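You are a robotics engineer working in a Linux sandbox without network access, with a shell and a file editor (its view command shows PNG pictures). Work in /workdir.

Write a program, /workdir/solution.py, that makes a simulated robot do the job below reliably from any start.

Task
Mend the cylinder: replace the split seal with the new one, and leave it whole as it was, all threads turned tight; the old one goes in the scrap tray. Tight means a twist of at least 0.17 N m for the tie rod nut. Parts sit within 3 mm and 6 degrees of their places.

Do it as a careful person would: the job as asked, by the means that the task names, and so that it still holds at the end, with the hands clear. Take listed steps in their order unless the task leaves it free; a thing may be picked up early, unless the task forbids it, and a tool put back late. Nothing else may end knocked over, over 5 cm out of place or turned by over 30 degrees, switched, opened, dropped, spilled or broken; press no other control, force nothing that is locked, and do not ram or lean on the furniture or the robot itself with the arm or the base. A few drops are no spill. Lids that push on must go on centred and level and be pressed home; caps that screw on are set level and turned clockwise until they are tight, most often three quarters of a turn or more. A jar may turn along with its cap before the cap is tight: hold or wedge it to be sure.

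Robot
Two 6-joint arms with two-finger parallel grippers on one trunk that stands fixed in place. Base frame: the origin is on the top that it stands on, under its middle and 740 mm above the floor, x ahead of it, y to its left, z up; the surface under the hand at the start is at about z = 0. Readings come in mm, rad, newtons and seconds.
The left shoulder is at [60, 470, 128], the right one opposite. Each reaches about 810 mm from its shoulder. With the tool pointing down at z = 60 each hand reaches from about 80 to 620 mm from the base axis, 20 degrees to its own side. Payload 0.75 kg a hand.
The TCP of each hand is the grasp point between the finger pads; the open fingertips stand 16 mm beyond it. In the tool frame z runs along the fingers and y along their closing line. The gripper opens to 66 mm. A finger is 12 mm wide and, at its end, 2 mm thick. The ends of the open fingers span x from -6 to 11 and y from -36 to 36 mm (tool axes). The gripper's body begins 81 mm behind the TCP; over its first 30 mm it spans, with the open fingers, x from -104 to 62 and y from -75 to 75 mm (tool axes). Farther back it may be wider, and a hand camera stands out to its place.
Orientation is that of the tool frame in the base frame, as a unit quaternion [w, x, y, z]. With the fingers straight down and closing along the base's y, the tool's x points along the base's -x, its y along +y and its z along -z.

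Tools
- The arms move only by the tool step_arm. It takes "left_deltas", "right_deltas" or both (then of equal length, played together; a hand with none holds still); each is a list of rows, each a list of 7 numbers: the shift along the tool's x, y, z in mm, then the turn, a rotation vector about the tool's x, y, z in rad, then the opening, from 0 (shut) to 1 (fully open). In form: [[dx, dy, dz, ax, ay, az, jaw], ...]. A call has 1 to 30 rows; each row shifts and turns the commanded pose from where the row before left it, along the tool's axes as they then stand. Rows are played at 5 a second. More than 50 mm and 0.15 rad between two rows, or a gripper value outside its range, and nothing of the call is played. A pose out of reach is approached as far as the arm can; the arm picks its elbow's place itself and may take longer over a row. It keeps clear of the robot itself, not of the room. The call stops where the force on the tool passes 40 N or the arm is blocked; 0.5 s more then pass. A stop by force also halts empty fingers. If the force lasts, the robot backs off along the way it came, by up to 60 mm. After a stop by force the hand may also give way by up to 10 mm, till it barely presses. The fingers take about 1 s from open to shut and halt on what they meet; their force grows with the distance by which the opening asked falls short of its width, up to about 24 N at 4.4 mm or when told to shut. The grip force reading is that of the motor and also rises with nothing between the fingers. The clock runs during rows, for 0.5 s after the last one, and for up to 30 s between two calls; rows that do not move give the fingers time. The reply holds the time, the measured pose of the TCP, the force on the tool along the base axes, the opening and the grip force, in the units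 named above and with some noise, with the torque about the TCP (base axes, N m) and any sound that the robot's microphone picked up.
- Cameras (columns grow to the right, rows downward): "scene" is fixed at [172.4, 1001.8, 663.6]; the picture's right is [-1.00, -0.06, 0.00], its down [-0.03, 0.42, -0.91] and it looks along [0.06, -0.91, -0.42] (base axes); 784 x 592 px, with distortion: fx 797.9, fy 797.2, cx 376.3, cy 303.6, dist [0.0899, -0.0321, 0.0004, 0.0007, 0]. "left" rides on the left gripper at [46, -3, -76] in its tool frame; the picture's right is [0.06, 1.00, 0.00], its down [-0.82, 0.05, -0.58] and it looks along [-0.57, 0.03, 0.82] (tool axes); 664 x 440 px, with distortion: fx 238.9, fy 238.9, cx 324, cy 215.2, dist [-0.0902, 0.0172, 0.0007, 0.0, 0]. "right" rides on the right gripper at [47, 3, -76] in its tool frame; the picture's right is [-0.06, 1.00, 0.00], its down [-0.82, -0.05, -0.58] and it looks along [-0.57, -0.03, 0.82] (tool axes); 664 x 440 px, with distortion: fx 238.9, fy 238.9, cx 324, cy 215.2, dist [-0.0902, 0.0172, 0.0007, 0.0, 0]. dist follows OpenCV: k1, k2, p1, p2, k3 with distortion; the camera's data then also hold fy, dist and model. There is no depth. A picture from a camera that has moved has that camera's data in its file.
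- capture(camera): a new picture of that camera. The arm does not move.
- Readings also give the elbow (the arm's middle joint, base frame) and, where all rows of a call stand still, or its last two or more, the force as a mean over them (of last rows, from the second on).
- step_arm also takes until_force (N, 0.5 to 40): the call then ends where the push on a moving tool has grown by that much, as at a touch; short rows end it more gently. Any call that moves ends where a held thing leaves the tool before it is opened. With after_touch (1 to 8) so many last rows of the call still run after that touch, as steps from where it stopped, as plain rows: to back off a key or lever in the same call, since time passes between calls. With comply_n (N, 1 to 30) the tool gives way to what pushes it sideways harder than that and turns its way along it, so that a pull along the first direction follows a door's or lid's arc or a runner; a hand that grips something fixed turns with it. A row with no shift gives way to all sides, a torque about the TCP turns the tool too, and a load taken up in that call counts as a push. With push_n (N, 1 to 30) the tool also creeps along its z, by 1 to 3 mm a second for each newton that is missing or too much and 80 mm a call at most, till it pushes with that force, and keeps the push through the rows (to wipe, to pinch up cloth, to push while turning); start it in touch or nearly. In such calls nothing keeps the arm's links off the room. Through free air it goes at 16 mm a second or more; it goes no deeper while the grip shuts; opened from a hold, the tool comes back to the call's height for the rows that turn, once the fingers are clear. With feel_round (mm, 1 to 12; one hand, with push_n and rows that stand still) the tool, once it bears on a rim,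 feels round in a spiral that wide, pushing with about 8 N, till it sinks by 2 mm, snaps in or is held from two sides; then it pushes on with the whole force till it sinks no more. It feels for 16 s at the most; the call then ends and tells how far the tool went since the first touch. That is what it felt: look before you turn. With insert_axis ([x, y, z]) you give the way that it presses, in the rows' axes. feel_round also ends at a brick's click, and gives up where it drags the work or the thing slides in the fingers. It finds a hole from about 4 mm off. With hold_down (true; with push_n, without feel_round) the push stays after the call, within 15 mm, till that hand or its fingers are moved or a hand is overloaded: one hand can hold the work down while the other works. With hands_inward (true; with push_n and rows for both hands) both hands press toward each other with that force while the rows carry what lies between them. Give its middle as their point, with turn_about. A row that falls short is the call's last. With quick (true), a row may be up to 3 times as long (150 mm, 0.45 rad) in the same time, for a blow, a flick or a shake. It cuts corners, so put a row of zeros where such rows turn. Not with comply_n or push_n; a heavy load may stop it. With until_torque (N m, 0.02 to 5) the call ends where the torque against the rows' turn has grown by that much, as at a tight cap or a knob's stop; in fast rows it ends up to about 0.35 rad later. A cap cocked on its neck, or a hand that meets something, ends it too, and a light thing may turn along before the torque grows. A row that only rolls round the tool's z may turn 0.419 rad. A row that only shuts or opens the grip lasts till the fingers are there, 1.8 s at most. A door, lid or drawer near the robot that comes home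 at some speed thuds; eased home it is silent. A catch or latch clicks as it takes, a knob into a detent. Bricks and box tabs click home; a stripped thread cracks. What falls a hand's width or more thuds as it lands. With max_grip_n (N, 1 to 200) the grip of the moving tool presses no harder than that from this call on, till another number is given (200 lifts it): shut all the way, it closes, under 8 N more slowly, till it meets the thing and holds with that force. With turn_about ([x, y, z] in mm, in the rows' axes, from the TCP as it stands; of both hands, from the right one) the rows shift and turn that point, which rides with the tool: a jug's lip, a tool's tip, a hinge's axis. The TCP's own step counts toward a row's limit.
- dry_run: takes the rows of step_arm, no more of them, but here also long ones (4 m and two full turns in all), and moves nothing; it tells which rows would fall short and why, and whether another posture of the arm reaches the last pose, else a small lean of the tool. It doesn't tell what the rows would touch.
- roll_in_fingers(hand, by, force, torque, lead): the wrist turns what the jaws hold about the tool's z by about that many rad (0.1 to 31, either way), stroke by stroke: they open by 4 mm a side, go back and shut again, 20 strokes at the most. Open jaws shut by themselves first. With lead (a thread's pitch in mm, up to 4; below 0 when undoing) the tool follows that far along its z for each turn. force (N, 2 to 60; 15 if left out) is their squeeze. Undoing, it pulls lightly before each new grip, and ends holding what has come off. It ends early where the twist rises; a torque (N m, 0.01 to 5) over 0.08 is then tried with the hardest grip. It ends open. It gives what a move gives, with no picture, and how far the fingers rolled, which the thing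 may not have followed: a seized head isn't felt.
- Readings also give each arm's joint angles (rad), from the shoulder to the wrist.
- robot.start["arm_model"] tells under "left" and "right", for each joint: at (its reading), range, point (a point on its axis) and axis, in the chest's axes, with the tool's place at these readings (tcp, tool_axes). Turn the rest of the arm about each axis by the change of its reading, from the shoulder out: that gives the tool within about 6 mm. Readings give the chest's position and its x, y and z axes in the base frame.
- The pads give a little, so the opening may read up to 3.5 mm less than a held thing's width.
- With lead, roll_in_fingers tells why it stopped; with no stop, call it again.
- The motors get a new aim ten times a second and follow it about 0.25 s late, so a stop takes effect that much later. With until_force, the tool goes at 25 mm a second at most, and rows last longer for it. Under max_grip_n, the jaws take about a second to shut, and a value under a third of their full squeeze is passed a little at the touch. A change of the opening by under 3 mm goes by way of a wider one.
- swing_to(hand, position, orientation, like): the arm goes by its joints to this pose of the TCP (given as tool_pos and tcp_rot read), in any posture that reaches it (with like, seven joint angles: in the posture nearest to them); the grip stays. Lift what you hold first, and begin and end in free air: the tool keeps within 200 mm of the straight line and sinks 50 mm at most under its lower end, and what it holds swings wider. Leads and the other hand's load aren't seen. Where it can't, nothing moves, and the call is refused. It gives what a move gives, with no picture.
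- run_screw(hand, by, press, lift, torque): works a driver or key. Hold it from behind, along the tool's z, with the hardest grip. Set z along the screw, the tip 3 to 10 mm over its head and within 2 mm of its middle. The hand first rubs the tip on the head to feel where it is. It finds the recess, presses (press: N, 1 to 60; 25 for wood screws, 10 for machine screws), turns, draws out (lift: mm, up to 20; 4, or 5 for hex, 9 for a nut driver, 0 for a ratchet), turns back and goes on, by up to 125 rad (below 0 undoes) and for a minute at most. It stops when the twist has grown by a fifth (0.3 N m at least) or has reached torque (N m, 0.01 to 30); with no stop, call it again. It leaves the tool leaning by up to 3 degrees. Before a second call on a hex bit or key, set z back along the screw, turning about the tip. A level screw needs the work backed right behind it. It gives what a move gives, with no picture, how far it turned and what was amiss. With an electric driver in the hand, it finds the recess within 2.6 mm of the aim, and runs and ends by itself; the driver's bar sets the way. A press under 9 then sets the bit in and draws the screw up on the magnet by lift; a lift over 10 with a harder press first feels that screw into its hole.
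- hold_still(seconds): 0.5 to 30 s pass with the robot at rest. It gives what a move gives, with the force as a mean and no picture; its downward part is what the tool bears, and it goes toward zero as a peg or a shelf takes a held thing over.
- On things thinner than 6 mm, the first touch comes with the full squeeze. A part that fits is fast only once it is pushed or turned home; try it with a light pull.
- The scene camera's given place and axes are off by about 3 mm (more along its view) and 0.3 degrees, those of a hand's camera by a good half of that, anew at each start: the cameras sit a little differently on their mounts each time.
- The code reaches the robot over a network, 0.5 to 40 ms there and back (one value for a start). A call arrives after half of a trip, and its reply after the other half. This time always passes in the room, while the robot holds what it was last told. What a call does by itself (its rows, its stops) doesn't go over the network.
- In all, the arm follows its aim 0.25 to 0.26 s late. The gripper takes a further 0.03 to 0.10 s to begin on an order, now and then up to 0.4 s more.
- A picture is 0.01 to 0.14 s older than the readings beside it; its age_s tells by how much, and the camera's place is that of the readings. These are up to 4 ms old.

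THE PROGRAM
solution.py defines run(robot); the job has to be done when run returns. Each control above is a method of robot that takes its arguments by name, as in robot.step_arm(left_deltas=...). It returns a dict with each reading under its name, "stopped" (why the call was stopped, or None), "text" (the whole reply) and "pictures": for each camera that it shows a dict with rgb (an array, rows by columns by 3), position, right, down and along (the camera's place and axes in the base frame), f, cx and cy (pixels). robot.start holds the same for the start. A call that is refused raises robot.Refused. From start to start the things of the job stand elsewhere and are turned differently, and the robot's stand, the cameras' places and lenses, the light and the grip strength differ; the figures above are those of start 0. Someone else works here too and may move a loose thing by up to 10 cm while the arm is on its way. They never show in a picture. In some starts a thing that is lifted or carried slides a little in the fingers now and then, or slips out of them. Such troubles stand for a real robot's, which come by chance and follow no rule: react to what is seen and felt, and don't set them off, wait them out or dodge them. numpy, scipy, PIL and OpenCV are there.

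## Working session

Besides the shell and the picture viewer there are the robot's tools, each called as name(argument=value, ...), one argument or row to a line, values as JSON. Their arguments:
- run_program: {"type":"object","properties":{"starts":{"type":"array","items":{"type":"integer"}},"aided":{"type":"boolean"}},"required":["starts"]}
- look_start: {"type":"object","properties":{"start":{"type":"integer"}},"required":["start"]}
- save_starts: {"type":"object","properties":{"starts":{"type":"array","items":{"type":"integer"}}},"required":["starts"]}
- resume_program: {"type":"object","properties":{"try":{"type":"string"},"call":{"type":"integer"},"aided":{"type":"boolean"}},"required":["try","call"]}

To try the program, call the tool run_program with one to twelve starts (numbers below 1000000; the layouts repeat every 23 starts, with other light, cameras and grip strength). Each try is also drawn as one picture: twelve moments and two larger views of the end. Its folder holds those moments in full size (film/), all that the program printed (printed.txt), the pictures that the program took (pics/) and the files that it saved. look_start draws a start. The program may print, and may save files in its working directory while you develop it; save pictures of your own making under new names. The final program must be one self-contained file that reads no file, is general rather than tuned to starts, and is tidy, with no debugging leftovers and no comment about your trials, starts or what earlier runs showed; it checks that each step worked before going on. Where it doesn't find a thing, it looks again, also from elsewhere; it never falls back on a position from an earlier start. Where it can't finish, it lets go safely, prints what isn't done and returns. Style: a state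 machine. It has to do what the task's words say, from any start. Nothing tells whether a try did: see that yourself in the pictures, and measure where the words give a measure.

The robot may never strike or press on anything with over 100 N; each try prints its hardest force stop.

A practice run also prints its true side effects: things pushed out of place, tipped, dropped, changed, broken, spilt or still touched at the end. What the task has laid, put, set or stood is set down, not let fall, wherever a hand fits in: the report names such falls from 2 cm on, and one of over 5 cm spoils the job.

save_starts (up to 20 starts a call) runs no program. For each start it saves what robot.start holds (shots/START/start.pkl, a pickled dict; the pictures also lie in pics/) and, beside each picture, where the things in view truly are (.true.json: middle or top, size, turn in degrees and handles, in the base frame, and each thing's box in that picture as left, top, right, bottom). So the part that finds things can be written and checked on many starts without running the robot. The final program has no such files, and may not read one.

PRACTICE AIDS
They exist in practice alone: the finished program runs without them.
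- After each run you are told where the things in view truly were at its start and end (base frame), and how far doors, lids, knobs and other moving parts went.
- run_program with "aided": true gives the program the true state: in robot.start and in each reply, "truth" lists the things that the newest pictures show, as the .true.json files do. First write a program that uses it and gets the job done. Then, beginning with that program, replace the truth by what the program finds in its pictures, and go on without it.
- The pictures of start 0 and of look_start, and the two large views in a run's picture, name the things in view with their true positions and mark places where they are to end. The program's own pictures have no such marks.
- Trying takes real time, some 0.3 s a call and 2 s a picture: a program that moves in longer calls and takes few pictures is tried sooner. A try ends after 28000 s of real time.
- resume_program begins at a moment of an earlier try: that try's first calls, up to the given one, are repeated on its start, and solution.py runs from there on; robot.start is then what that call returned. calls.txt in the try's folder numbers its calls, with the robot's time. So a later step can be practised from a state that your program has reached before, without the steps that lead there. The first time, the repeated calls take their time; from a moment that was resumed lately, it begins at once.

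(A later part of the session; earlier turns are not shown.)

```bash
cd /workdir; cat src/d_arm.py src/h_plan.py
```

```text
# --------------------------------------------------------------------------------------
# One arm: its kinematics, the error of its readings, and motion that allows for friction
# --------------------------------------------------------------------------------------

DOWN = np.diag([-1.0, 1.0, -1.0])
FULL_OPENING = 66.0


def hand_axes(heading, tilt=0.0):
    """The tool pointing down, then leant by tilt so that it points toward the heading."""
    return rot(Z * heading) @ rot(-Y * tilt) @ DOWN


def cross_matrix(v):
    return np.cross(np.eye(3), v)


def between(a, b, share):
    return nudged(a, share * difference(b, a))


class Chain:
    """The arm's joints, from the model that the robot gives."""

    def __init__(self, start, side):
        model = start["arm_model"][side]
        self.used = [i for i, axis in enumerate(model["axis"]) if np.linalg.norm(axis) > 0.5]
        chest = pose(start["chest position"], nearest_rotation(np.array(start["chest axes"]).T))
        self.rest = np.array(model["at"])[self.used]
        self.limits = np.array(model["range"])[self.used]
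        self.points = apply(chest, np.array(model["point"])[self.used])
        self.axes = unit(np.array(model["axis"])[self.used]) @ chest[:3, :3].T
        self.tool = chest @ pose(model["tcp"], nearest_rotation(np.array(model["tool_axes"]).T))

    def forward(self, angles):
        """The tool's pose and the Jacobian."""
        T, axes, points = np.eye(4), [], []
        for axis, point, turn in zip(self.axes, self.points, angles - self.rest):
            axes.append(T[:3, :3] @ axis)
            points.append(apply(T, point))
            R = rot(axis * turn)
            T = T @ pose(point - R @ point, R)
        T, axes = T @ self.tool, np.array(axes)
        return T, np.hstack([np.cross(axes, T[:3, 3] - np.array(points)), axes]).T

    def inverse(self, goal, angles):
        """The joint angles for a pose, near the given ones; None if it is out of reach."""
        scale = np.array([1, 1, 1, 200, 200, 200])
        for _ in range(40):
            T, J = self.forward(angles)
            miss, J = difference(goal, T) * scale, J * scale[:, None]
            if abs(miss).max() < 0.01:
                within = (angles > self.limits[:, 0] + 0.03) & (angles < self.limits[:, 1] - 0.03)
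                return angles if within.all() else None
            step = np.linalg.solve(J.T @ J + 4 * np.eye(6), J.T @ miss)
            angles = angles + step * min(1, 0.4 / abs(step).max())
        return None


class PoseError:
    """A Kalman filter for the step from the tool's pose as read to its true pose.

    Its state: joint offsets, joint sag under gravity, a shift of the world, a shift of the tool, and
    a remainder that wanders as the arm moves."""

    SPREAD = np.r_[0.012, 0.012, 0.015, 0.03, 0.03, 0.04, [0.01] * 6, 7, 7, 2, 0.003, 0.003, 0.01,
                   0.7, 0.7, 0.7, 0.003, 0.003, 0.003]
    REMAINDER = np.array([0.8, 0.8, 0.8, 0.006, 0.006, 0.006])

    def __init__(self, chain):
        self.chain = chain
        self.state = np.zeros(30)
        self.covariance = np.diag(np.r_[self.SPREAD, self.REMAINDER] ** 2)

    def design(self, angles):
        T, J = self.chain.forward(angles)
        weight_at = T[:3, :3] @ [-15, 0, -110]
        levers = J.T @ np.r_[-Z, np.cross(weight_at, -Z)]
        world, tool = np.eye(6), np.kron(np.eye(2), T[:3, :3])
        world[:3, 3:] = -cross_matrix(T[:3, 3] - [250, 0, 0])
        return np.hstack([J, J * levers / [400, 400, 300, 60, 60, 15], world, tool, np.eye(6)])

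    def at(self, angles):
        return self.design(angles) @ self.state

    def doubt(self, angles):
        H = self.design(angles)
        return H @ self.covariance @ H.T

    def wander(self, distance):
        kept = np.exp(-distance / 500 - 0.01)
        self.state[24:] *= kept
        self.covariance[24:] *= kept
        self.covariance[:, 24:] *= kept
        self.covariance[24:, 24:] += np.diag((1 - kept ** 2) * self.REMAINDER ** 2)

    def learn(self, angles, change, covariance):
        """Takes in that the error at these angles is now known to differ by change, with this covariance."""
        H, before = self.design(angles), self.doubt(angles)
        gain = self.covariance @ H.T @ np.linalg.inv(before)
        self.state += gain @ change
        self.covariance += gain @ (covariance - before) @ gain.T


class Trouble(Exception):
    """A step did not work out."""


class OutOfReach(Trouble):
    pass


class Arm:
    PLAY = np.array([3.2, 15.0, 8.5, 3.0, 5.0, 3.0]) / 1000     # how far a command leads a moving joint
    STICK = np.array([4.5, 21.0, 12.0, 5.5, 8.0, 5.0]) / 1000   # the lead at which a joint breaks loose
    JERK = np.array([1.0, 3.5, 1.6, 2.0, 2.5, 2.0]) / 1000      # how far off it then comes to rest

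    def __init__(self, robot, side):
        self.robot, self.side = robot, side
        self.chain = Chain(robot.start, side)
        self.sense = np.sign(self.chain.axes[0][2])     # the left arm's joints count the other way
        self.error = PoseError(self.chain)
        self.angles = self.chain.rest
        self.lead = np.zeros(6)
        self.read(robot.start)
        self.jaw = min(self.opening, FULL_OPENING)
        self.mount = inv(self.tool) @ View(robot.start["pictures"][side]).reported

    def read(self, reply):
        side, before = self.side, self.angles
        w, *vector = unit(np.array(reply[side + "_tcp_rot"], float))
        vector = np.array(vector)
        told = pose(reply[side + "_tool_pos"], np.eye(3) + 2 * cross_matrix(vector) @ (w * np.eye(3) + cross_matrix(vector)))
        angles = np.array(reply[side + "_joint angles"])[self.chain.used]
        T, J = self.chain.forward(angles)
        weights = np.array([0.05] * 3 + [0.0008] * 3) ** -2.0
        self.angles = angles + np.linalg.solve((J.T * weights) @ J + np.eye(6) / 0.0006 ** 2,
                                               J.T @ (weights * difference(told, T)))
        self.opening = float(reply[side + "_width"])
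        self.force, self.moment = np.array(reply[side + "_ft_force"]), np.array(reply[side + "_moment"])
        self.grip_force = float(reply[side + "_grasp_force"])
        self.stopped, self.reply = reply.get("stopped"), reply
        self.error.wander(abs(self.angles - before) @ [400, 400, 300, 200, 200, 60])
        return self.angles - before

    @property
    def tool(self):
        """The best estimate of the tool's true pose."""
        return self.tool_at(self.angles)

    @property
    def twist(self):
        """The last joint's angle, clockwise as the hand sees it."""
        return self.angles[5] * self.sense

    def bearing(self, T):
        """The heading from the shoulder to a place."""
        return float(np.arctan2(*(T[:2, 3] - self.chain.points[0][:2])[::-1]))

    def angles_for(self, goal, near):
        for _ in range(2):
            near = self.chain.inverse(nudged(goal, -self.error.at(near)), near)
            if near is None:
                raise OutOfReach(f"the {self.side} hand cannot reach {goal[:3, 3].round()}")
        return near

    def climb(self, angles, height):
        """Joint angles that take the tool straight up from a posture, or else by the shoulder alone.

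        Tells also whether the way is straight."""
        try:
            path = self.line(angles, raised(self.tool_at(angles), height), 20)
            if path[-1][2] > 0.5:
                return path, True
        except OutOfReach:
            pass
        return [angles + np.eye(6)[1] * height / self.chain.forward(angles)[1][2, 1]], False

    def rows(self, commands):
        """The rows that take the command through these joint angles."""
        poses = [self.chain.forward(angles)[0] for angles in (self.angles + self.lead, *commands)]
        changes = [inv(before) @ after for before, after in zip(poses, poses[1:])]
        return [[*T[:3, 3], *rot_log(T[:3, :3]), self.jaw / FULL_OPENING] for T in changes]

    def play(self, path, touching=False, **options):
        """Moves through a list of joint angles, each command leading its joint by the play.

        In free air, a joint that has slid some way shows anew where its friction lies."""
        previous, lead, run, commands = self.angles, self.lead, np.zeros(6), []
        for angles in path:
            step = np.where(abs(angles - previous) > 0.0002, angles - previous, 0)
            way = np.sign(step)
            lead = np.where(way != 0, way * np.maximum(way * lead, self.PLAY), lead)
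            run = np.where(run * way < 0, 0, run) + step
            previous = previous + step
            commands.append(previous + lead)
        self.send(self.rows(commands), **options)
        lead, sliding = commands[-1] - self.angles, np.sign(run) * self.PLAY
        if not touching:
            blend = sliding + 0.5 * (lead - sliding).clip(-self.PLAY, self.PLAY)
            lead = np.where(abs(run) > 2 * self.PLAY, blend, lead).clip(-self.STICK, self.STICK)
        self.lead = lead * (not self.stopped)
        if self.stopped:
            raise Trouble(self.stopped)

    def send(self, rows, **options):
        rows = [[float(value) for value in row] for row in rows]
        return self.read(self.robot.step_arm(**{self.side + "_deltas": rows}, **options))

    def posture(self, goal):
        """Joint angles for a pose, elbow up and wrist bent down."""
        shoulder = self.chain.points[0]
        bearing = np.arctan2(*(goal[:2, 3] - 230 * goal[:2, 2] - shoulder[:2])[::-1])
        twist = wrapped(bearing - yaw_of(goal))
        angles = np.array([bearing * self.sense, 0.2, 1.7, 0, 1.2, twist * self.sense])
        seed = self.chain.forward(angles)[0]
        for share in (0.5, 1):
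            angles = self.angles_for(between(seed, goal, share), angles)
        if angles[4] < 0.2 or not 0.45 < angles[2] < 2.95:
            raise OutOfReach(f"the {self.side} arm is ill placed at {goal[:3, 3].round()}")
        return angles

    def tool_at(self, angles):
        return nudged(self.chain.forward(angles)[0], self.error.at(angles))

    def line(self, angles, goal, pace):
        """Joint angles along the straight line from these to a pose, pace millimetres apart."""
        here, path = self.tool_at(angles), [angles]
        step = difference(goal, here)
        count = int(max(np.linalg.norm(step[:3]) / pace, np.linalg.norm(step[3:]) / 0.1)) + 1
        for k in range(1, count + 1):
            path.append(self.angles_for(between(here, goal, k / count), path[-1]))
        return path[1:]

    def sweep(self, first, last, pace):
        """Joint angles from one posture to another, all joints moving evenly."""
        speeds = [self.chain.forward(angles)[1] @ (last - first) for angles in (first, (first + last) / 2, last)]
        count = int(max(max(np.linalg.norm(v[:3]) / pace, np.linalg.norm(v[3:]) / 0.1) for v in speeds)) + 1
        return list(np.linspace(first, last, count + 1)[1:])

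    def follow(self, path, **options):
        """Plays a path of any length."""
        path = path + path[-1:]
        for k in range(0, len(path), 30):
            self.play(path[k:k + 30], **options)

    def move(self, goal, pace=20.0, **options):
        self.follow(self.line(self.angles, goal, pace), **options)

    def settle(self, goal, point=(0, 0, 0), within=(0.6, 0.6, 2.5), angle=0.015, tries=6):
        """Creeps to the goal, until the given point of the tool is within the given misses."""
        allowed = np.r_[within, angle, angle, angle]
        for _ in range(tries):
            tool = self.tool
            miss = difference(goal @ pose(point), tool @ pose(point))
            if (abs(miss) < allowed).all():
                return True
            J = self.chain.forward(self.angles)[1]
            J[:3] -= cross_matrix(tool[:3, :3] @ np.asarray(point, float)) @ J[3:]
            step = self.gentlest_step(J / allowed[:, None], miss / allowed)
            self.play([self.angles + step * share for share in (0.7, 1, 1)])
        return False

    def gentlest_step(self, J, miss):
        """Of all sets of joints to move, the one that should leave the least miss; reversals are rough."""
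        best, best_cost = None, np.inf
        for choice in range(1, 64):
            joints = [j for j in range(6) if choice >> j & 1]
            step = np.zeros(6)
            step[joints] = np.linalg.lstsq(J[:, joints], miss, rcond=None)[0]
            roughness = (step != 0) * (0.6 * self.JERK + 0.05 * abs(np.sign(step) * self.PLAY - self.lead))
            cost = np.sum((miss - J @ step) ** 2) + np.sum((J * roughness) ** 2)
            if cost < best_cost:
                best, best_cost = step, cost
        return best

    def relax(self, goal=None):
        """Takes the lead off the joints, so that they creep toward the goal or not at all."""
        angles = self.angles if goal is None else self.angles_for(goal, self.angles)
        self.send(self.rows([angles]))
        self.lead = angles - self.angles

    def set_jaw(self, opening, **options):
        self.jaw = min(opening, FULL_OPENING)
        self.lead = self.lead - self.send([[0, 0, 0, 0, 0, 0, self.jaw / FULL_OPENING]], **options)

    def roll(self, angle, pause=0, **options):
        """Turns the last joint alone, clockwise for a positive angle, then rests some rows. Tells how far it went."""
        count, jaw = int(abs(angle) / 0.41) + 1, self.jaw / FULL_OPENING
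        moved = self.send([[0, 0, 0, 0, 0, angle / count, jaw]] * count + [[0] * 6 + [jaw]] * pause, **options)
        self.lead = np.r_[self.lead[:5] - moved[:5], np.sign(moved[5]) * self.PLAY[5]] * (not self.stopped)
        return abs(moved[5])

    def look(self):
        view = View(self.robot.capture(camera=self.side)["pictures"][self.side])
        self.place_view(view)
        return view

    def place_view(self, view):
        tool = self.tool
        view.camera = tool @ self.mount
        Fingers(self.opening).hide(view, tool)

    def calibrate(self, view):
        """Finds where the camera sits on the hand from the outline of the open fingers."""
        view.camera, view.hidden[:] = self.mount, 0
        fit = Fit([view], [Fingers(self.opening)], np.eye(4), [2.5] * 3 + [0.003] * 3, search=12)
        if fit.support > 0.6:
            self.mount = inv(fit.pose) @ self.mount
        self.place_view(view)
        return fit.support > 0.6

    def locate(self, view, solids, T, others=(), search=8):
        """Corrects the tool's pose by a fixed body in the view. Gives the fit, or None if it is not seen."""
        to_body = -np.eye(6)
        to_body[:3, 3:] = cross_matrix(T[:3, 3] - self.tool[:3, 3])
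        fit = Fit([view], solids, T, to_body @ self.error.doubt(self.angles) @ to_body.T, others, search)
        if fit.support < 0.5 or fit.count < 40:
            return None
        to_tool = np.linalg.inv(to_body)
        change = difference(T @ inv(fit.pose) @ self.tool, self.tool)
        self.error.learn(self.angles, change, to_tool @ np.linalg.inv(fit.information) @ to_tool.T)
        self.place_view(view)
        return fit
# --------------------------------------------------------------------------------------
# Choosing arms, grips and places
# --------------------------------------------------------------------------------------

HEADINGS = np.radians(np.arange(-180, 180, 15))
SCRAP_TILT = 0.6


@dataclass
class Grip:
    cost: float
    arm: Arm
    heading: float
    tilt: float


def cheapest(grips):
    return min((grip for grip in grips if grip and grip.cost < np.inf), key=lambda grip: grip.cost, default=None)


def strain(arm, *goals):
    """How awkward the worst of these poses is for an arm; infinite if one is out of reach."""
    worst = 0.0
    for goal in goals:
        try:
            _, _, elbow, roll, pitch, twist = arm.posture(goal)
        except OutOfReach:
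            return np.inf
        worst = max(worst, 4 * max(0, 1.1 - elbow) + 2 * max(0, elbow - 2.4) + 0.5 * abs(roll)
                    + 4 * max(0, 0.7 - pitch) + 0.2 * abs(twist) + 3 * max(0, abs(twist) - 2.4))
    return worst


def crowding(room, tool, opening):
    """How near the hand comes to other things; infinite if it would meet one."""
    gap = room.clearance(apply(tool, hand_points(opening)))
    return np.inf if gap < 4 else 0.15 * max(0, 24 - gap)


def wide_opening(part):
    return min(FULL_OPENING, part.kind.width + 15)


class Planner:
    def __init__(self, cell):
        self.cell = cell
        self.reserved = np.empty((0, 3))    # points that the hand will need when the seals are changed

    def at_cylinder(self, part, arm):
        """The best grip of this arm for taking a part off the cylinder or putting it on."""
        kind, room = part.kind, self.cell.surroundings()
        headings = [arm.bearing(part.home)]
        if kind.slant is not None:
            headings = wrapped(yaw_of(self.cell.cylinder) + kind.slant + np.arange(4) * np.pi / 2)
        grips = []
        for heading in headings:
            tool = part.grip(part.home, heading)
            top = raised(tool, max(kind.hover + 4, OVER_ROD - tool[2, 3]))
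            cost = crowding(room, tool, kind.opening) + strain(arm, tool, top)
            grips.append(Grip(cost, arm, heading, kind.tilt))
        return cheapest(grips)

    def on_bench(self, part, place, arm, room, tilt, extra=lambda heading: 0.0, headings=HEADINGS):
        """The best grip of this arm on a part that rests at a place; extra is a further cost of each heading."""
        grips, best = [], None
        for heading in headings:
            aside = abs(wrapped(heading - arm.bearing(place)))
            if aside < 2.7:
                cost = crowding(room, part.grip(place, heading, tilt), wide_opening(part)) + 0.1 * aside
                grips.append(Grip(cost - 0.5 * (heading == part.heading), arm, heading, tilt))
        for grip in sorted(grips, key=lambda grip: grip.cost):
            if grip.cost < (best.cost if best else np.inf):
                tool = part.grip(place, grip.heading, tilt)
                grip.cost += strain(arm, tool, raised(tool, 70))
                grip.cost += extra(grip.heading) if grip.cost < np.inf else 0
                best = cheapest([best, grip])
        return best

    def at_tray(self, seal, arm):
        tray = self.cell.tray
        return self.on_bench(seal, raised(tray, 14), arm, self.cell.room(tray), SCRAP_TILT)

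    def delivery(self, part, arm):
        """The best grip of this arm for bringing a part to where it belongs."""
        return self.at_tray(part, arm) if part.kind is OLD_SEAL_KIND else self.at_cylinder(part, arm)

    def removal(self, part):
        """The grip for taking a part off; for the old seal, by an arm that also reaches the tray if one does."""
        grips = [self.at_cylinder(part, arm) for arm in self.cell.arms]
        for grip in filter(None, grips) if part.kind is OLD_SEAL_KIND else ():
            onward = self.at_tray(part, grip.arm)
            grip.cost += onward.cost if onward else 10
        grip = cheapest(grips)
        if not grip:
            raise Trouble(f"neither hand can get at the {part.name}")
        return grip

    def fitting(self, part):
        """The heading with which the part goes on the cylinder as it is now held, or None."""
        arm = self.cell.arm
        grip = self.at_cylinder(part, arm)
        if not grip:
            return None
        tool = part.carried_to(part.home, None if part.kind is HEAD_KIND else grip.heading)
        lean = np.pi - lean_of(tool)
        if abs(lean - grip.tilt) > 0.12 or strain(arm, tool, raised(tool, part.kind.hover)) == np.inf:
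            return None
        return yaw_of(tool)

    def direct(self, part, place):
        """The grip on a part on the bench with which it can go straight to where it belongs, if there is one."""
        room, grips = self.cell.room_round(part, place), []
        headings = (*HEADINGS, *([] if part.heading is None else [part.heading]))
        for arm in self.cell.arms:
            goal = self.delivery(part, arm)

            def onward(heading):
                """The head must go back turned as it was, and the barrel does so if that comes easily."""
                as_it_was = heading + yaw_of(part.home) - yaw_of(place)
                if part.kind is not HEAD_KIND:
                    return goal.cost + 2 * (part.kind is BARREL_KIND and abs(wrapped(as_it_was - goal.heading)) > 0.08)
                tool = part.grip(part.home, as_it_was)
                return strain(arm, tool, raised(tool, part.kind.hover))
            if goal:
                grips.append(self.on_bench(part, place, arm, room, goal.tilt, onward, headings))
        return cheapest(grips)

    def righting(self, part, place):
        """The grip on a fallen part from which leaning the hand the other way turns it a quarter toward upright."""
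        room, top = self.cell.room_round(part, place), azimuth(place)
        ways = ((LEAN_BACK, [top]), (LEAN_ON, [top + np.pi])) if lying(place) else ((LEAN_ON, HEADINGS),)
        return cheapest(self.on_bench(part, place, arm, room, tilt, headings=headings)
                        for arm in self.cell.arms for tilt, headings in ways)

    def fetching(self, part, place):
        return self.righting(part, place) if fallen(place) else self.direct(part, place)

    def shifting(self, part):
        """Any grip on a part, to move it to where there is more room; the hand leans only if it has to."""
        room, place = self.cell.room_round(part, part.pose), part.pose
        headings = HEADINGS + (azimuth(place) if lying(place) else 0)
        headings = [heading for heading in headings if abs(askew(place, heading)) < 0.6]
        if lying(place) and part.kind.height > FULL_OPENING:
            headings = [azimuth(place), azimuth(place) + np.pi]
        return cheapest(self.on_bench(part, place, arm, room, tilt,
                                      lambda heading: 2 * abs(tilt) + 6 * abs(askew(place, heading)), headings)
                        for arm in self.cell.arms for tilt in np.linspace(LEAN_BACK, LEAN_ON, 9))

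    def reserve(self, old_seal, new_seal):
        """Keeps room free for the leaning hand that changes the seals."""
        removal = self.removal(old_seal)
        wanted = [(old_seal.home, removal), (self.cell.tray, self.at_tray(old_seal, removal.arm)),
                  (new_seal.pose, self.direct(new_seal, new_seal.pose))]
        self.reserved = np.vstack([apply(old_seal.grip(place, grip.heading, grip.tilt), hand_points(FULL_OPENING))
                                   for place, grip in wanted if grip])

    def free_spots(self, part, room):
        """Spots with room for a part, the handiest first: for the working arm, and for the one that fetches it."""
        radius = np.linalg.norm(part.kind.corners, axis=1).max()
        spots = np.mgrid[60:560:15, -560:561:15, 0:1].reshape(3, -1).T.astype(float)
        space = room.clearance(spots[:, None]) - radius
        low = self.reserved[self.reserved[:, 2] < part.kind.height + 25]
        if len(low):
            space = np.minimum(space, np.linalg.norm(spots[:, None, :2] - low[::3, :2], axis=2).min(1) - radius)
        merit = np.minimum(space, 50) - 0.06 * np.linalg.norm(spots - self.cell.cylinder[:3, 3], axis=1)
        for arm in [self.cell.arm] if self.delivery(part, self.cell.arm) else self.cell.arms:
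            reach = np.linalg.norm(spots[:, :2] - arm.chain.points[0][:2], axis=1)
            merit -= 0.3 * np.maximum(0, abs(reach - 360) - 90)
        merit[space < 12] = -np.inf
        chosen = []
        while len(chosen) < 40 and merit.max() > -np.inf:
            chosen.append(spots[merit.argmax()])
            merit[np.linalg.norm(spots - chosen[-1], axis=1) < 25] = -np.inf
        return chosen

    def parking(self, part):
        """A spot for the held part, if possible one from which it is easily fetched again, and the hand's heading."""
        arm, room = self.cell.arm, self.cell.room()
        spots = self.free_spots(part, room)
        for to_set, to_fetch in ((1.5, 4), (3, 8), (8, None)):
            for spot in spots:
                for heading in arm.bearing(pose(spot)) + np.array([0, 0.5, -0.5, 1, -1, 1.5, -1.5]):
                    tool = part.lowered_on(spot, heading)
                    if crowding(room, tool, wide_opening(part)) + strain(arm, tool, raised(tool, 60)) > to_set:
                        continue
                    place = part.at_rest(tool @ part.in_hand)
                    grip = to_fetch and self.fetching(part, place)
                    if (not to_fetch or grip and grip.cost < to_fetch) and self.cell.route(arm.angles, raised(tool, 25)):
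                        return spot, heading
                    if not lying(place):
                        break
        raise Trouble(f"there is no room to set the {part.name} down")

    def viewpoint(self, place):
        """An arm and a pose from which its camera looks down on a place, or None."""
        room, arms = self.cell.room(), [self.cell.arm] if self.cell.held else self.cell.arms
        for height in (270, 230, 190):
            for arm in sorted(arms, key=lambda a: np.linalg.norm(a.chain.points[0] - place[:3, 3])):
                for back in (60, 0, 120):
                    tool = pose([*place[:2, 3], height], hand_axes(arm.bearing(place))) @ pose(X * back)
                    if crowding(room, tool, FULL_OPENING) + strain(arm, tool) < 1.8:
                        return arm, tool
        return None
```

```bash
cd /workdir; cat dev/hook.py; grep -H Setback runs/032_start14*/printed.txt runs/032_start212/printed.txt
```

```text
import pickle, os, sys, time, types, io
np.set_printoptions(suppress=True,linewidth=220,precision=1)
LOG=open('log.txt','w',buffering=1)
def log(*a): print(*a,file=LOG)
DEG=np.array([1,1,1,57.3,57.3,57.3])
RESUME=None
class Spy:
    def __init__(s,robot,n=0): s.r=robot; s.n=n; s.start=robot.start; s.Refused=robot.Refused; s.truth=robot.start.get('truth'); s.t=0; s.calls=open('replies.txt','w',buffering=1); s.pic=None
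    def __getattr__(s,k):
        if k.startswith('__'): raise AttributeError(k)
        def f(**kw):
            s.n+=1; r=getattr(s.r,k)(**kw)
            if k=='capture': s.truth=r.get('truth'); s.pic=r['pictures'][kw['camera']]
            s.t=r.get('time_s',s.t); side='left' if 'left_deltas' in kw or kw.get('hand')=='left' else 'right'
            extra=[l for l in r['text'].split('\n') if not l.startswith(('left_','right_','chest','time_s','left joints','right joints','stops so far'))]
            if k!='capture' and extra: log('   !',s.n,[e[:150] for e in extra])
            print(s.n,s.t,k,{a:(b if not a.endswith('deltas') else len(b)) for a,b in kw.items()},side,*([r.get(side+x) for x in ('_tool_pos','_ft_force','_moment','_width','_grasp_force')] if k!='capture' else []),file=s.calls)
            return r
        return f
    def true(s,name,near=None):
        L=[t for t in s.truth or [] if name in t['name'] and 'centre' in t]
        if near is not None: L=sorted(L,key=lambda t:np.linalg.norm(np.array(t['centre'])-near))[:1]
        return [(t['centre'][:2],t['foot_top_z'],t['yaw'],t['tilt']) for t in L]
KINDS={k:v for k,v in list(globals().items()) if k.endswith('_KIND')}
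def register():
    G=register.__globals__
    class M(types.ModuleType):
        def __getattr__(s,k):
            try: return G[k]
            except KeyError: raise AttributeError(k)
    sys.modules[G['__name__']]=M(G['__name__'])
class P(pickle.Pickler):
    def persistent_id(s,o):
        if isinstance(o,Spy): return 'robot'
        if isinstance(o,Kind): return next(k for k,v in KINDS.items() if v is o)
        if isinstance(o,Enum): return f'{type(o).__name__}.{o.name}'
class U(pickle.Unpickler):
    def persistent_load(s,k): return R if k=='robot' else eval(k)
    def find_class(s,m,n): return globals()[n] if n in ('Job','Cell','Planner','Part','Arm','Chain','PoseError','Room') else super().find_class(m,n)
def dump(o,name):
    import gzip
    with gzip.open(name,'wb',1) as f: P(f).dump(o)
def undump(name):
    import gzip
    return U(gzip.open(name,'rb')).load()
def tname(p): return p.name if p.kind is not NUT_KIND else 'nut'
def wrap(cls,name):
    def deco(f):
        old=getattr(cls,name); setattr(cls,name,lambda *a,**k: f(old,*a,**k))
    return deco
def shift(cell): return getattr(cell,'shift',np.zeros(3))
def world(cell,T): return np.r_[T[:3,3]+shift(cell),np.degrees([yaw_of(T),lean_of(T)])]
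@wrap(Job,'step')
def _(old,job,state):
    for a in job.cell.arms: a.reply=None
    job.cell.fixtures.field=None
    dump((job,state),f'state{R.n}.pkl') if state is not State.CHOOSE else None
    if state is not State.CHOOSE: log(f'== {state.name} {job.part and job.part.name} call {R.n} t {R.t} cpu {time.process_time():.0f}')
    n=len(job.failures); new=old(job,state)
    if len(job.failures)>n: log('   FAILED ->',new.name)
    return new
_print=print
def print(*a,**k):
    if 'file' not in k: _print('   PRINT',*a,file=LOG)
    _print(*a,**k)
@wrap(Cell,'see_cylinder')
def _(old,cell,view):
    ok=old(cell,view); t=R.true('piston rod')
    if ok and t: cell.shift=np.r_[np.array(t[0][0])-cell.cylinder[:2,3],0]
    log('  cylinder',ok and cell.cylinder[:3,3],ok and np.degrees(yaw_of(cell.cylinder)),t); return ok
FITS=[]
_Fit=Fit.__init__
def _init(s,*a,**k): _Fit(s,*a,**k); FITS.append(s)
Fit.__init__=_init
def fits():
    r=' '.join(f'{f.support:.2f}/{f.count}' for f in FITS) if len(FITS)<5 else ' '.join(f'{f.support*100:.0f}' for f in FITS[:-1])+f' {FITS[-1].support:.2f}/{FITS[-1].count}'; FITS.clear(); return r
@wrap(Cell,'sight')
def _(old,cell,*a,**k):
    t=cell.arm.tool; FITS.clear(); p=cell.held; h=p and p.in_hand
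    try: return old(cell,*a,**k)
    finally:
        a_=cell.arm
        log('  sight',R.n,a_.side[0],fits(),'fix',difference(a_.tool,t)*DEG,'at',a_.tool[:3,3]+shift(cell),*(('load',world(cell,cell.load),'slid',difference(p.in_hand,h)*DEG,R.true(tname(p),cell.load[:3,3])) if p else ()))
        pic=dict(R.pic); pic['rgb']=cv2.imencode('.png',np.asarray(pic['rgb']))[1]
        pickle.dump((pic,a_.tool@a_.mount,a_.tool,a_.opening,cell.cylinder,[(q.name,q.where.name,q.pose if q is not p else cell.load) for q in cell.parts],R.truth),open(f'view{R.n}.pkl','wb'))
@wrap(Cell,'see_standing')
def _(old,cell,views,part,reach):
    FITS.clear(); ok=old(cell,views,part,reach); log('  standing',part.name,ok,fits(),world(cell,part.pose),R.true(tname(part),part.pose[:3,3]),part.port); return ok
@wrap(Cell,'see_mounted')
def _(old,cell,view,part,*a):
    FITS.clear(); r=old(cell,view,part,*a); FF=FITS[:]; log('  mounted',part.name,fits(),r,'rise %.1f'%part.rise,difference(max(FF,key=lambda f:f.support).pose,part.home)*DEG,R.true(tname(part),part.home[:3,3]),R.true('piston rod')); return r
@wrap(Cell,'see_tray')
def _(old,cell,*a):
    ok=old(cell,*a); log('  tray',ok,ok and world(cell,cell.tray),R.true('tray')); return ok
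@wrap(Cell,'see_in_tray')
def _(old,cell,*a):
    FITS.clear(); ok=old(cell,*a); log('  in tray',ok,fits(),R.true('split'),R.true('tray')); return ok
@wrap(Cell,'travel')
def _(old,cell,goal):
    n=R.n; old(cell,goal); log('  travel',cell.arm.side[0],n,R.n,goal[:3,3]+shift(cell),'heading %.0f'%np.degrees(yaw_of(goal)),'q',np.round(cell.arm.angles,2).tolist(),'miss',difference(cell.arm.tool,goal)[:3])
@wrap(Arm,'settle')
def _(old,arm,goal,point=(0,0,0),*a,**k):
    n=R.n; ok=old(arm,goal,point,*a,**k); log('  settle',ok,R.n-n,difference(arm.tool@pose(point),goal@pose(point))*DEG); return ok
@wrap(Arm,'move')
def _(old,arm,goal,*a,**k):
    try: old(arm,goal,*a,**k)
    finally:
        if k.get('touching'): log('  move',R.n,'z %.1f'%goal[2,3],'miss',difference(arm.tool,goal)*DEG,'F',arm.force)
@wrap(Arm,'roll')
def _(old,arm,angle,*a,**k):
    r=old(arm,angle,*a,**k)
    if arm.jaw==0: log('  roll',R.n,'%.2f %.2f M %.2f w %.1f g %.1f'%(angle,r,arm.moment[2],arm.opening,arm.grip_force),arm.tool[:3,3])
    return r
@wrap(Cell,'take')
def _(old,cell,part):
    try: old(cell,part)
    finally: log('  take',R.n,cell.arm.opening,cell.arm.grip_force,part.in_hand is not None and apply(part.in_hand,Z*part.kind.contact))
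Job.distrust_grip=False
def run(robot):
    global R
    register()
    if 'left' in robot.start.get('pictures',{}) and 'right' in robot.start.get('pictures',{}):
        R=Spy(robot); Job(R).run()
    else:
        name,n,*stop=next(l for l in open('/workdir/dev/resume.txt') if l.split()[0].split('start')[-1]==os.getcwd().split('start')[-1]).split(); R=Spy(robot,int(n)); job,state=undump(f'/workdir/runs/{name}/state{n}.pkl')
        for _ in range(job.STEPS):
            state=job.step(state)
            if state is State.DONE or stop and state.name==stop[0] and stop[1] in job.part.name: break
    log('END',R.n,R.t,time.process_time())
runs/032_start147/printed.txt:Setback: the third nut is not as it was last seen.
runs/032_start148/printed.txt:Setback: the fingers are 18 mm apart, not on the first nut.
runs/032_start149/printed.txt:Setback: the fingers are 5 mm apart, not on the fourth nut.
runs/032_start149/printed.txt:Setback: the fingers are 18 mm apart, not on the first nut.
runs/032_start212/printed.txt:Setback: dropped.
runs/032_start212/printed.txt:Setback: dropped.
runs/032_start212/printed.txt:Setback: dropped.
runs/032_start212/printed.txt:Setback: the fingers are 0 mm apart, not on the third nut.
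runs/032_start212/printed.txt:Setback: the first nut is not as it was last seen.
runs/032_start212/printed.txt:Setback: the first nut is not as it was last seen.
runs/032_start212/printed.txt:Setback: the first nut is not as it was last seen.
runs/032_start212/printed.txt:Setback: the second nut has left the fingers.
runs/032_start212/printed.txt:Setback: the fingers are 18 mm apart, not on the fourth nut.
```

```bash
cd /workdir; for s in 148 149 212; do echo "#### $s"; grep -n -B16 -A10 "fingers are 1\|fingers are 5" runs/032_start$s/log.txt | cut -c1-200; done
```

```text
#### 148
461-  roll 750 0.10 0.10 M 0.10 w 21.0 g 21.8 [276.   21.9 161.7]
462-  roll 751 0.10 0.10 M 0.09 w 21.0 g 22.1 [276.1  22.  161.7]
463-  roll 752 0.10 0.10 M 0.11 w 21.0 g 22.1 [276.1  21.8 161.7]
464-  roll 753 0.10 0.09 M 0.16 w 21.0 g 22.5 [276.1  21.7 161.8]
465-  roll 754 0.10 0.10 M 0.22 w 21.0 g 21.6 [276.2  21.7 161.8]
466-  roll 755 0.10 0.09 M 0.26 w 21.3 g 22.2 [276.3  21.7 161.8]
467-  roll 756 0.10 0.10 M 0.27 w 21.4 g 21.8 [276.5  21.9 161.9]
468-  roll 757 0.10 0.10 M 0.24 w 22.1 g 22.2 [277.1  21.9 162. ]
469-  roll 758 0.10 0.11 M 0.05 w 21.7 g 22.0 [278.3  22.4 162.1]
470-  roll 759 0.10 0.10 M 0.08 w 20.9 g 22.1 [279.3  22.5 162. ]
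471-  roll 760 0.10 0.09 M 0.13 w 20.5 g 22.0 [280.4  22.6 162.1]
472-  roll 761 0.10 0.11 M 0.18 w 20.5 g 21.8 [281.8  22.5 161.8]
473-  roll 762 0.10 0.09 M 0.33 w 20.2 g 22.2 [282.3  22.1 161.8]
474-  roll 763 0.10 0.11 M 0.12 w 19.2 g 21.8 [282.9  21.2 162.1]
475-  roll 764 0.10 0.09 M 0.14 w 18.0 g 22.2 [283.8  20.6 162.1]
476-  roll 765 0.10 0.10 M 0.20 w 17.5 g 22.0 [284.5  19.8 162. ]
477:   PRINT Setback: the fingers are 18 mm apart, not on the first nut.
478-   FAILED -> RECOVER
479-== RECOVER first nut call 765 t 1222.2 cpu 49
480-  move 768 z 205.0 miss [-2.6 -0.2  3.8 -0.3 -0.4 -1. ] F [-6.2 14.3 -6.1]
481-== SEARCH first nut call 768 t 1225.8 cpu 49
482-  travel l 768 769 [245.   82.1 270. ] heading -64 q [1.15, 0.26, 1.08, -0.02, 1.78, -0.04] miss [-3.1  1.6  1.5]
483-  sight 770 l 0.86/348 fix [ 0.1  0.4 -0.2 -0.  -0.   0.1] at [242.1  84.1 271.3]
484-  mounted first nut 1.00/32 1.00/33 0.94/33 True rise 0.0 [-0.1 -0.2 -0.5 -0.1  0.   0. ] [([271.0, 28.0], [132.0, 154.0], -172.0, 0)] [([243.0, 0.0], [22.0, 174.0], -90.0, 0)]
485-== TIGHTEN first nut call 770 t 1231.0 cpu 49
486-  travel l 771 772 [271.  28. 205.] heading -64 q [1.14, 0.49, 0.94, -0.02, 1.68, -0.03] miss [ 2.5 -2.4  5.2]
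487-  sight 773 l 0.84/373 fix [ 0.  -0.5 -0.  -0.1  0.1 -0. ] at [273.5  25.2 210.2]
#### 149
393-  travel r 650 651 [271.6 -26.7 194.9] heading 64 q [1.12, 0.53, 0.89, 0.05, 1.77, 0.02] miss [-2.1 -1.2  3.3]
394-  sight 652 r 70 70 67 70 70 70 70 70 48 69 0.83/338 fix [0.1 0.1 0.  0.1 0.1 0. ] at [269.6 -27.8 198.2] load [ 269.   -29.2  172.3 -164.7    3.4] slid [ 0.1 -0.   1.  -0.1  3.5 -0. ] [([269.0, -
395-  sight 654 r 68 68 68 69 69 67 47 70 67 72 0.82/374 fix [-0.1  0.1 -0.2 -0.   0.1  0. ] at [271.2 -27.4 165.8] load [ 271.   -28.1  139.7 -165.1    0.9] slid [ 0.2  0.   0.2  0.  -1.9  0. ] [([27
396-  settle True 4 [-0.2 -0.  -1.3 -0.6  0.4  0.2]
397-  move 659 z 160.6 miss [-0.2  0.2  5.3  0.1 -0.4 -0. ] F [ 7.2 12.5 10. ]
398-  sight 660 r 63 63 68 63 64 65 63 64 45 64 0.82/370 fix [ 0.1 -0.1  0.  -0.  -0.  -0. ] at [271.4 -26.9 165.9] load [ 271.   -28.   139.6 -165.2    1.1] slid [ 0.2  0.   0.2 -0.1 -0.8 -0. ] [([27
399-== SCREW fourth nut call 662 t 1066.8 cpu 42
400-  settle True 3 [-0.3 -0.4  2.3  0.3 -0.3  0. ]
401-  roll 669 5.70 5.69 M 0.04 w 22.3 g 22.2 [274.  -33.6 170.5]
402-  roll 674 5.70 5.69 M 0.02 w 22.2 g 21.8 [274.1 -33.2 168.6]
403-  roll 679 5.70 5.69 M 0.03 w 22.1 g 22.6 [274.1 -33.7 166.9]
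404-  roll 684 5.70 5.69 M 0.01 w 21.4 g 21.8 [273.9 -32.9 166.8]
405-  roll 689 5.70 5.69 M 0.03 w 21.2 g 22.4 [273.8 -33.4 165.8]
406-  roll 694 5.70 5.69 M 0.06 w 21.1 g 21.8 [273.8 -33.7 164.7]
407-   ! 699 ['stopped in row 14 (right hand): the torque grew by the amount asked; the commanded pose is now the measured one']
408-  roll 699 5.70 5.35 M -0.03 w 5.2 g 22.5 [270.3 -21.1 164.5]
409:   PRINT Setback: the fingers are 5 mm apart, not on the fourth nut.
410-   FAILED -> RECOVER
411-== RECOVER fourth nut call 699 t 1134.8 cpu 42
412-  move 702 z 205.0 miss [-1.9 -2.  -0.8 -0.4  0.4  0. ] F [ -6.8 -15.1  -7. ]
413-== SEARCH fourth nut call 702 t 1138.6 cpu 42
414-  travel r 702 703 [244.6 -81.8 270. ] heading 64 q [1.12, 0.26, 1.09, 0.03, 1.79, 0.02] miss [ 2.9 -2.6 -3.3]
415-  sight 704 r 0.84/338 fix [-0.2 -0.1 -0.  -0.   0.1 -0. ] at [247.3 -84.5 266.7]
416-  mounted fourth nut 0.97/33 0.97/33 0.83/36 True rise 0.0 [ 0.2  0.1 -0.5  0.1  0.1  0. ] [([271.0, -28.0], [132.0, 154.0], -166.0, 0)] [([243.0, 0.0], [22.0, 174.0], -90.0, 0)]
417-== TIGHTEN first nut call 704 t 1144.7 cpu 42
418-  travel r 704 705 [ 247.  -394.1  300. ] heading 90 q [0.34, -0.52, 1.8, 0.06, 1.82, -1.2] miss [-2.8 -3.   2.5]
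419-  travel l 706 707 [271.  28. 205.] heading -64 q [1.11, 0.5, 0.93, 0.02, 1.73, -0.03] miss [ 1.4 -1.8 -3.2]
--
609-== TIGHTEN first nut call 950 t 1474.2 cpu 48
610-  travel r 950 951 [ 247.  -394.1  300. ] heading 90 q [0.34, -0.52, 1.82, 0.06, 1.82, -1.21] miss [-2.4 -4.9 -0.8]
611-  travel l 952 953 [271.  28. 205.] heading -64 q [1.12, 0.49, 0.94, 0.01, 1.73, -0.03] miss [-0.6 -0.2  0.2]
612-  sight 954 l 0.80/367 fix [ 0.2  0.2  0.3 -0.1  0.1  0. ] at [270.5  28.  205.5]
613-  sight 956 l 0.82/391 fix [-0.3 -0.2  0.1 -0.   0.   0. ] at [271.4  26.9 173.7]
614-  settle True 1 [ 0.4 -0.5 -4.7  0.4  0.3  0. ]
615-  move 958 z 159.0 miss [-0.9  0.6  0.3  0.2  0.   0. ] F [  8.4 -16.3   3. ]
616-  settle True 2 [-0.1  0.4  1.   0.1 -0.3  0. ]
617-  roll 964 0.10 0.08 M 0.19 w 21.3 g 21.4 [272.1  21.8 163. ]
618-  roll 965 0.10 0.10 M 0.24 w 21.6 g 22.0 [271.   21.5 162.9]
619-  roll 966 0.10 0.10 M 0.14 w 21.4 g 21.9 [269.8  21.9 162.8]
620-  roll 967 0.10 0.10 M 0.17 w 20.4 g 22.2 [268.6  22.1 162.8]
621-  roll 968 0.10 0.10 M 0.27 w 20.2 g 22.2 [267.7  22.6 162.6]
622-  roll 969 0.10 0.10 M 0.21 w 19.9 g 21.9 [266.8  23.4 162.7]
623-  roll 970 0.10 0.09 M 0.26 w 18.6 g 21.8 [266.4  24.5 162.8]
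624-  roll 971 0.10 0.10 M 0.33 w 17.8 g 22.0 [265.8  25.6 162.7]
625:   PRINT Setback: the fingers are 18 mm apart, not on the first nut.
626-   FAILED -> RECOVER
627-== RECOVER first nut call 971 t 1504.0 cpu 48
628-  move 974 z 205.0 miss [ 0.9 -1.8  4.7 -0.7 -0.3 -0. ] F [-8.8 15.8 -7. ]
629-== SEARCH first nut call 974 t 1507.4 cpu 48
630-  travel l 974 975 [245.1  82.2 270. ] heading -64 q [1.1, 0.27, 1.06, 0.03, 1.82, -0.06] miss [2.5 1.2 0.3]
631-  sight 976 l 0.81/338 fix [-0.2  0.4 -0.3  0.1 -0.1 -0. ] at [247.5  83.8 270. ]
632-  mounted first nut 1.00/33 0.97/33 0.70/33 True rise 0.0 [ 0.  -0.2 -1.  -0.1  0.   0. ] [([271.0, 28.0], [132.0, 154.0], -159.0, 0)] [([243.0, 0.0], [22.0, 174.0], -90.0, 0)]
633-== TIGHTEN first nut call 976 t 1509.8 cpu 49
634-  travel l 977 978 [271.  28. 205.] heading -64 q [1.11, 0.47, 0.93, 0.03, 1.73, -0.04] miss [-2.3 -0.5 11.5]
635-  sight 979 l 0.79/368 fix [ 0.1 -0.2  0.4 -0.1  0.1  0. ] at [268.8  27.3 216.9]
#### 212
614-== TIGHTEN fourth nut call 962 t 1429.1 cpu 56
615-  travel r 963 964 [ 270.8 -128.2  205. ] heading 59 q [1.02, 0.16, 1.45, -0.01, 1.54, 0.01] miss [ 2.5 -0.8 -0.3]
616-  sight 965 r 0.81/378 fix [ 0.1 -0.1 -0.2  0.1  0.2 -0. ] at [ 273.4 -129.   204.4]
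617-  sight 967 r 0.82/397 fix [-0.1  0.1 -0.   0.1  0.   0. ] at [ 270.  -128.1  180. ]
618-  settle True 0 [-0.8  0.   2.  -0.1 -0.1 -0. ]
619-  move 968 z 159.0 miss [ 0.8 -1.8  0.2  0.   0.1 -0. ] F [1.  2.  5.8]
620-  settle True 3 [ 0.3  0.3  1.2 -0.   0.2  0.2]
621-  roll 975 0.10 0.08 M 0.27 w 21.5 g 23.3 [ 268.  -128.8  158.6]
622-  roll 976 0.10 0.11 M 0.19 w 21.9 g 22.8 [ 268.7 -129.6  158.7]
623-  roll 977 0.10 0.10 M 0.21 w 21.3 g 23.8 [ 269.1 -130.6  158.5]
624-  roll 978 0.10 0.11 M 0.22 w 21.0 g 23.1 [ 269.3 -131.8  158.8]
625-  roll 979 0.10 0.09 M 0.24 w 20.9 g 22.5 [ 269.4 -132.7  158.6]
626-  roll 980 0.10 0.10 M 0.28 w 20.1 g 23.0 [ 269.7 -134.   158.7]
627-  roll 981 0.10 0.09 M 0.28 w 19.6 g 23.2 [ 269.3 -134.7  158.7]
628-  roll 982 0.10 0.12 M 0.13 w 18.8 g 23.1 [ 268.7 -136.1  158.6]
629-  roll 983 0.10 0.09 M 0.29 w 17.9 g 23.1 [ 268.2 -137.2  158.6]
630:   PRINT Setback: the fingers are 18 mm apart, not on the fourth nut.
631-   FAILED -> RECOVER
632-== RECOVER fourth nut call 983 t 1454.6 cpu 56
633-  move 986 z 205.0 miss [-1.6 -0.6 -0.5 -0.   0.1 -0.6] F [-0.8 -0.3 -8.4]
634-== SEARCH fourth nut call 986 t 1458.6 cpu 57
635-  travel r 986 987 [ 239.8 -179.5  270. ] heading 59 q [1.03, -0.05, 1.49, -0.01, 1.71, 0.04] miss [-3.1 -0.2  0. ]
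636-  sight 988 r 0.78/342 fix [ 0.2 -0.1 -0.1 -0.  -0.  -0.1] at [ 236.8 -179.7  270. ]
637-  mounted fourth nut 1.00/33 0.79/33 0.67/33 True rise 0.0 [ 0.1  0.2 -0.6  0.1 -0.   0. ] [([271.0, -128.0], [132.0, 154.0], -139.0, 0)] [([243.0, -100.0], [22.0, 174.0], -90.0, 0)]
638-== TIGHTEN fourth nut call 988 t 1460.8 cpu 57
639-  travel r 989 990 [ 270.8 -128.2  205. ] heading 59 q [1.03, 0.15, 1.46, -0.01, 1.54, 0.02] miss [-1.9 -0.1 -0.7]
640-  sight 991 r 0.85/377 fix [-0.1  0.   0.1  0.1  0.1  0. ] at [ 268.9 -128.2  204.4]
```

```bash
cd /workdir; cat dev/nutdrop.py; grep -n "tray\|PRINT\|^==" runs/032_start212/log.txt | cut -c1-220 | head -90
```

```text
S=int(os.getcwd().split('start')[-1]); RNG=np.random.default_rng(S+1000*int(os.getcwd().split('/')[-1][:3]))
class D: done=set()
if S>=200:
    @wrap(Job,'lift')
    def _(old,job):
        cell,part,arm=job.cell,job.part,job.cell.arm; over=cell.load_is_over_seat; new=old(job)
        if over and part.kind is NUT_KIND and part.name not in D.done and len(D.done)<3 and new is State.PARK:
            D.done.add(part.name); inward=unit(cell.cylinder[:3,3]*[1,1,0]-part.home[:3,3]*[1,1,0]); way=rot(Z*RNG.uniform(-1.3,1.3))@inward
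            arm.move(nudged(arm.tool,np.r_[way*RNG.uniform(3,9)-Z*RNG.uniform(0,10),np.cross(Z,way)*RNG.uniform(0,.2)]),8)
            arm.send([[0,0,0,0,0,0,30/66]]); arm.set_jaw(0); R.hold_still(seconds=1.5); R.capture(camera='scene')
            log('#### DROP',R.n,part.name,'from',(cell.load[:3,3]-cell.cylinder[:3,3]).round(),'truth',R.true('tie rod nut'),'cyl',cell.cylinder[:2,3]+shift(cell)[:2])
            raise Trouble('dropped')
        return new
    @wrap(Job,'step')
    def _(old,job,state):
        if state is State.GRIP and job.part is job.head and job.old_seal.where is Where.MOUNTED:
            job.cell.fixtures.add(apply(job.new_seal.pose,job.new_seal.hull))
            job.old_seal.where=Where.SCRAPPED; job.new_seal.where=Where.MOUNTED; job.new_seal.pose=job.new_seal.home; return State.CHOOSE
        return old(job,state)
    Job.PATIENCE=6
1:== SURVEY None call 0 t 0 cpu 0
11:  tray True [ 231. -352.    0.   25.    0.] []
12:== UNSCREW first nut call 17 t 29.7 cpu 12
28:== LIFT first nut call 63 t 117.2 cpu 13
32:   PRINT Setback: dropped.
34:== RECOVER first nut call 70 t 125.4 cpu 13
36:== SEARCH first nut call 75 t 130.1 cpu 13
41:== UNSCREW second nut call 77 t 136.7 cpu 15
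57:== LIFT second nut call 121 t 211.1 cpu 15
62:   PRINT Setback: dropped.
64:== RECOVER second nut call 128 t 219.0 cpu 16
66:== SEARCH second nut call 133 t 224.3 cpu 16
71:== UNSCREW third nut call 136 t 231.7 cpu 17
87:== LIFT third nut call 182 t 309.4 cpu 17
91:   PRINT Setback: dropped.
93:== RECOVER third nut call 189 t 317.4 cpu 17
95:== SEARCH third nut call 194 t 322.2 cpu 17
99:== UNSCREW third nut call 197 t 329.8 cpu 18
109:   PRINT Setback: the fingers are 0 mm apart, not on the third nut.
111:== RECOVER third nut call 208 t 342.2 cpu 18
113:== SEARCH third nut call 211 t 345.0 cpu 18
117:== UNSCREW third nut call 213 t 347.4 cpu 18
128:== LIFT third nut call 228 t 364.9 cpu 19
131:== PARK third nut call 230 t 366.5 cpu 19
137:== UNSCREW fourth nut call 238 t 381.4 cpu 20
153:== LIFT fourth nut call 282 t 458.8 cpu 21
156:== PARK fourth nut call 284 t 460.4 cpu 21
162:== FETCH first nut call 292 t 478.7 cpu 22
169:   PRINT Setback: the first nut is not as it was last seen.
171:== FETCH first nut call 298 t 491.4 cpu 24
178:   PRINT Setback: the first nut is not as it was last seen.
180:== FETCH first nut call 304 t 504.0 cpu 26
184:   PRINT Setback: the first nut is not as it was last seen.
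186:== FETCH first nut call 307 t 507.6 cpu 26
196:== LIFT first nut call 322 t 523.0 cpu 27
198:== PARK first nut call 324 t 524.5 cpu 27
204:== FETCH first nut call 331 t 538.1 cpu 29
214:== LIFT first nut call 345 t 560.4 cpu 29
216:== PARK first nut call 347 t 562.0 cpu 29
222:== FETCH first nut call 355 t 576.7 cpu 31
232:== LIFT first nut call 366 t 591.4 cpu 32
234:== FIT first nut call 368 t 593.3 cpu 32
241:== SCREW first nut call 380 t 609.2 cpu 33
255:== FETCH second nut call 426 t 688.7 cpu 33
265:== LIFT second nut call 440 t 712.0 cpu 35
267:   PRINT Setback: the second nut has left the fingers.
269:== RECOVER second nut call 442 t 713.5 cpu 35
272:== SEARCH second nut call 447 t 718.2 cpu 35
276:== FETCH second nut call 449 t 722.3 cpu 36
286:== LIFT second nut call 461 t 737.9 cpu 37
288:== PARK second nut call 463 t 739.4 cpu 37
294:== FETCH second nut call 470 t 754.3 cpu 40
304:== LIFT second nut call 478 t 764.7 cpu 41
306:== PARK second nut call 480 t 766.3 cpu 41
312:== FETCH second nut call 488 t 782.5 cpu 42
322:== LIFT second nut call 496 t 793.0 cpu 43
324:== FIT second nut call 498 t 794.9 cpu 43
331:== SCREW second nut call 508 t 808.0 cpu 44
344:== FETCH third nut call 547 t 878.5 cpu 45
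354:== LIFT third nut call 559 t 900.7 cpu 46
356:== FIT third nut call 561 t 902.4 cpu 46
363:== SCREW third nut call 571 t 918.5 cpu 47
376:== FETCH fourth nut call 615 t 993.2 cpu 48
386:== LIFT fourth nut call 627 t 1008.9 cpu 48
388:== FIT fourth nut call 629 t 1010.6 cpu 49
395:== SCREW fourth nut call 639 t 1025.3 cpu 50
408:== TIGHTEN first nut call 683 t 1100.6 cpu 50
445:== TIGHTEN second nut call 726 t 1155.3 cpu 51
459:== TIGHTEN third nut call 747 t 1180.1 cpu 51
476:== TIGHTEN fourth nut call 771 t 1208.5 cpu 52
491:== TIGHTEN first nut call 791 t 1231.2 cpu 52
508:== TIGHTEN second nut call 812 t 1256.0 cpu 53
527:== TIGHTEN third nut call 837 t 1285.2 cpu 53
544:== TIGHTEN fourth nut call 859 t 1310.5 cpu 54
559:== TIGHTEN first nut call 884 t 1339.2 cpu 54
577:== TIGHTEN second nut call 910 t 1369.6 cpu 55
597:== TIGHTEN third nut call 936 t 1399.7 cpu 56
614:== TIGHTEN fourth nut call 962 t 1429.1 cpu 56
630:   PRINT Setback: the fingers are 18 mm apart, not on the fourth nut.
632:== RECOVER fourth nut call 983 t 1454.6 cpu 56
634:== SEARCH fourth nut call 986 t 1458.6 cpu 57
638:== TIGHTEN fourth nut call 988 t 1460.8 cpu 57
654:== FINISH fourth nut call 1012 t 1487.3 cpu 57
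```

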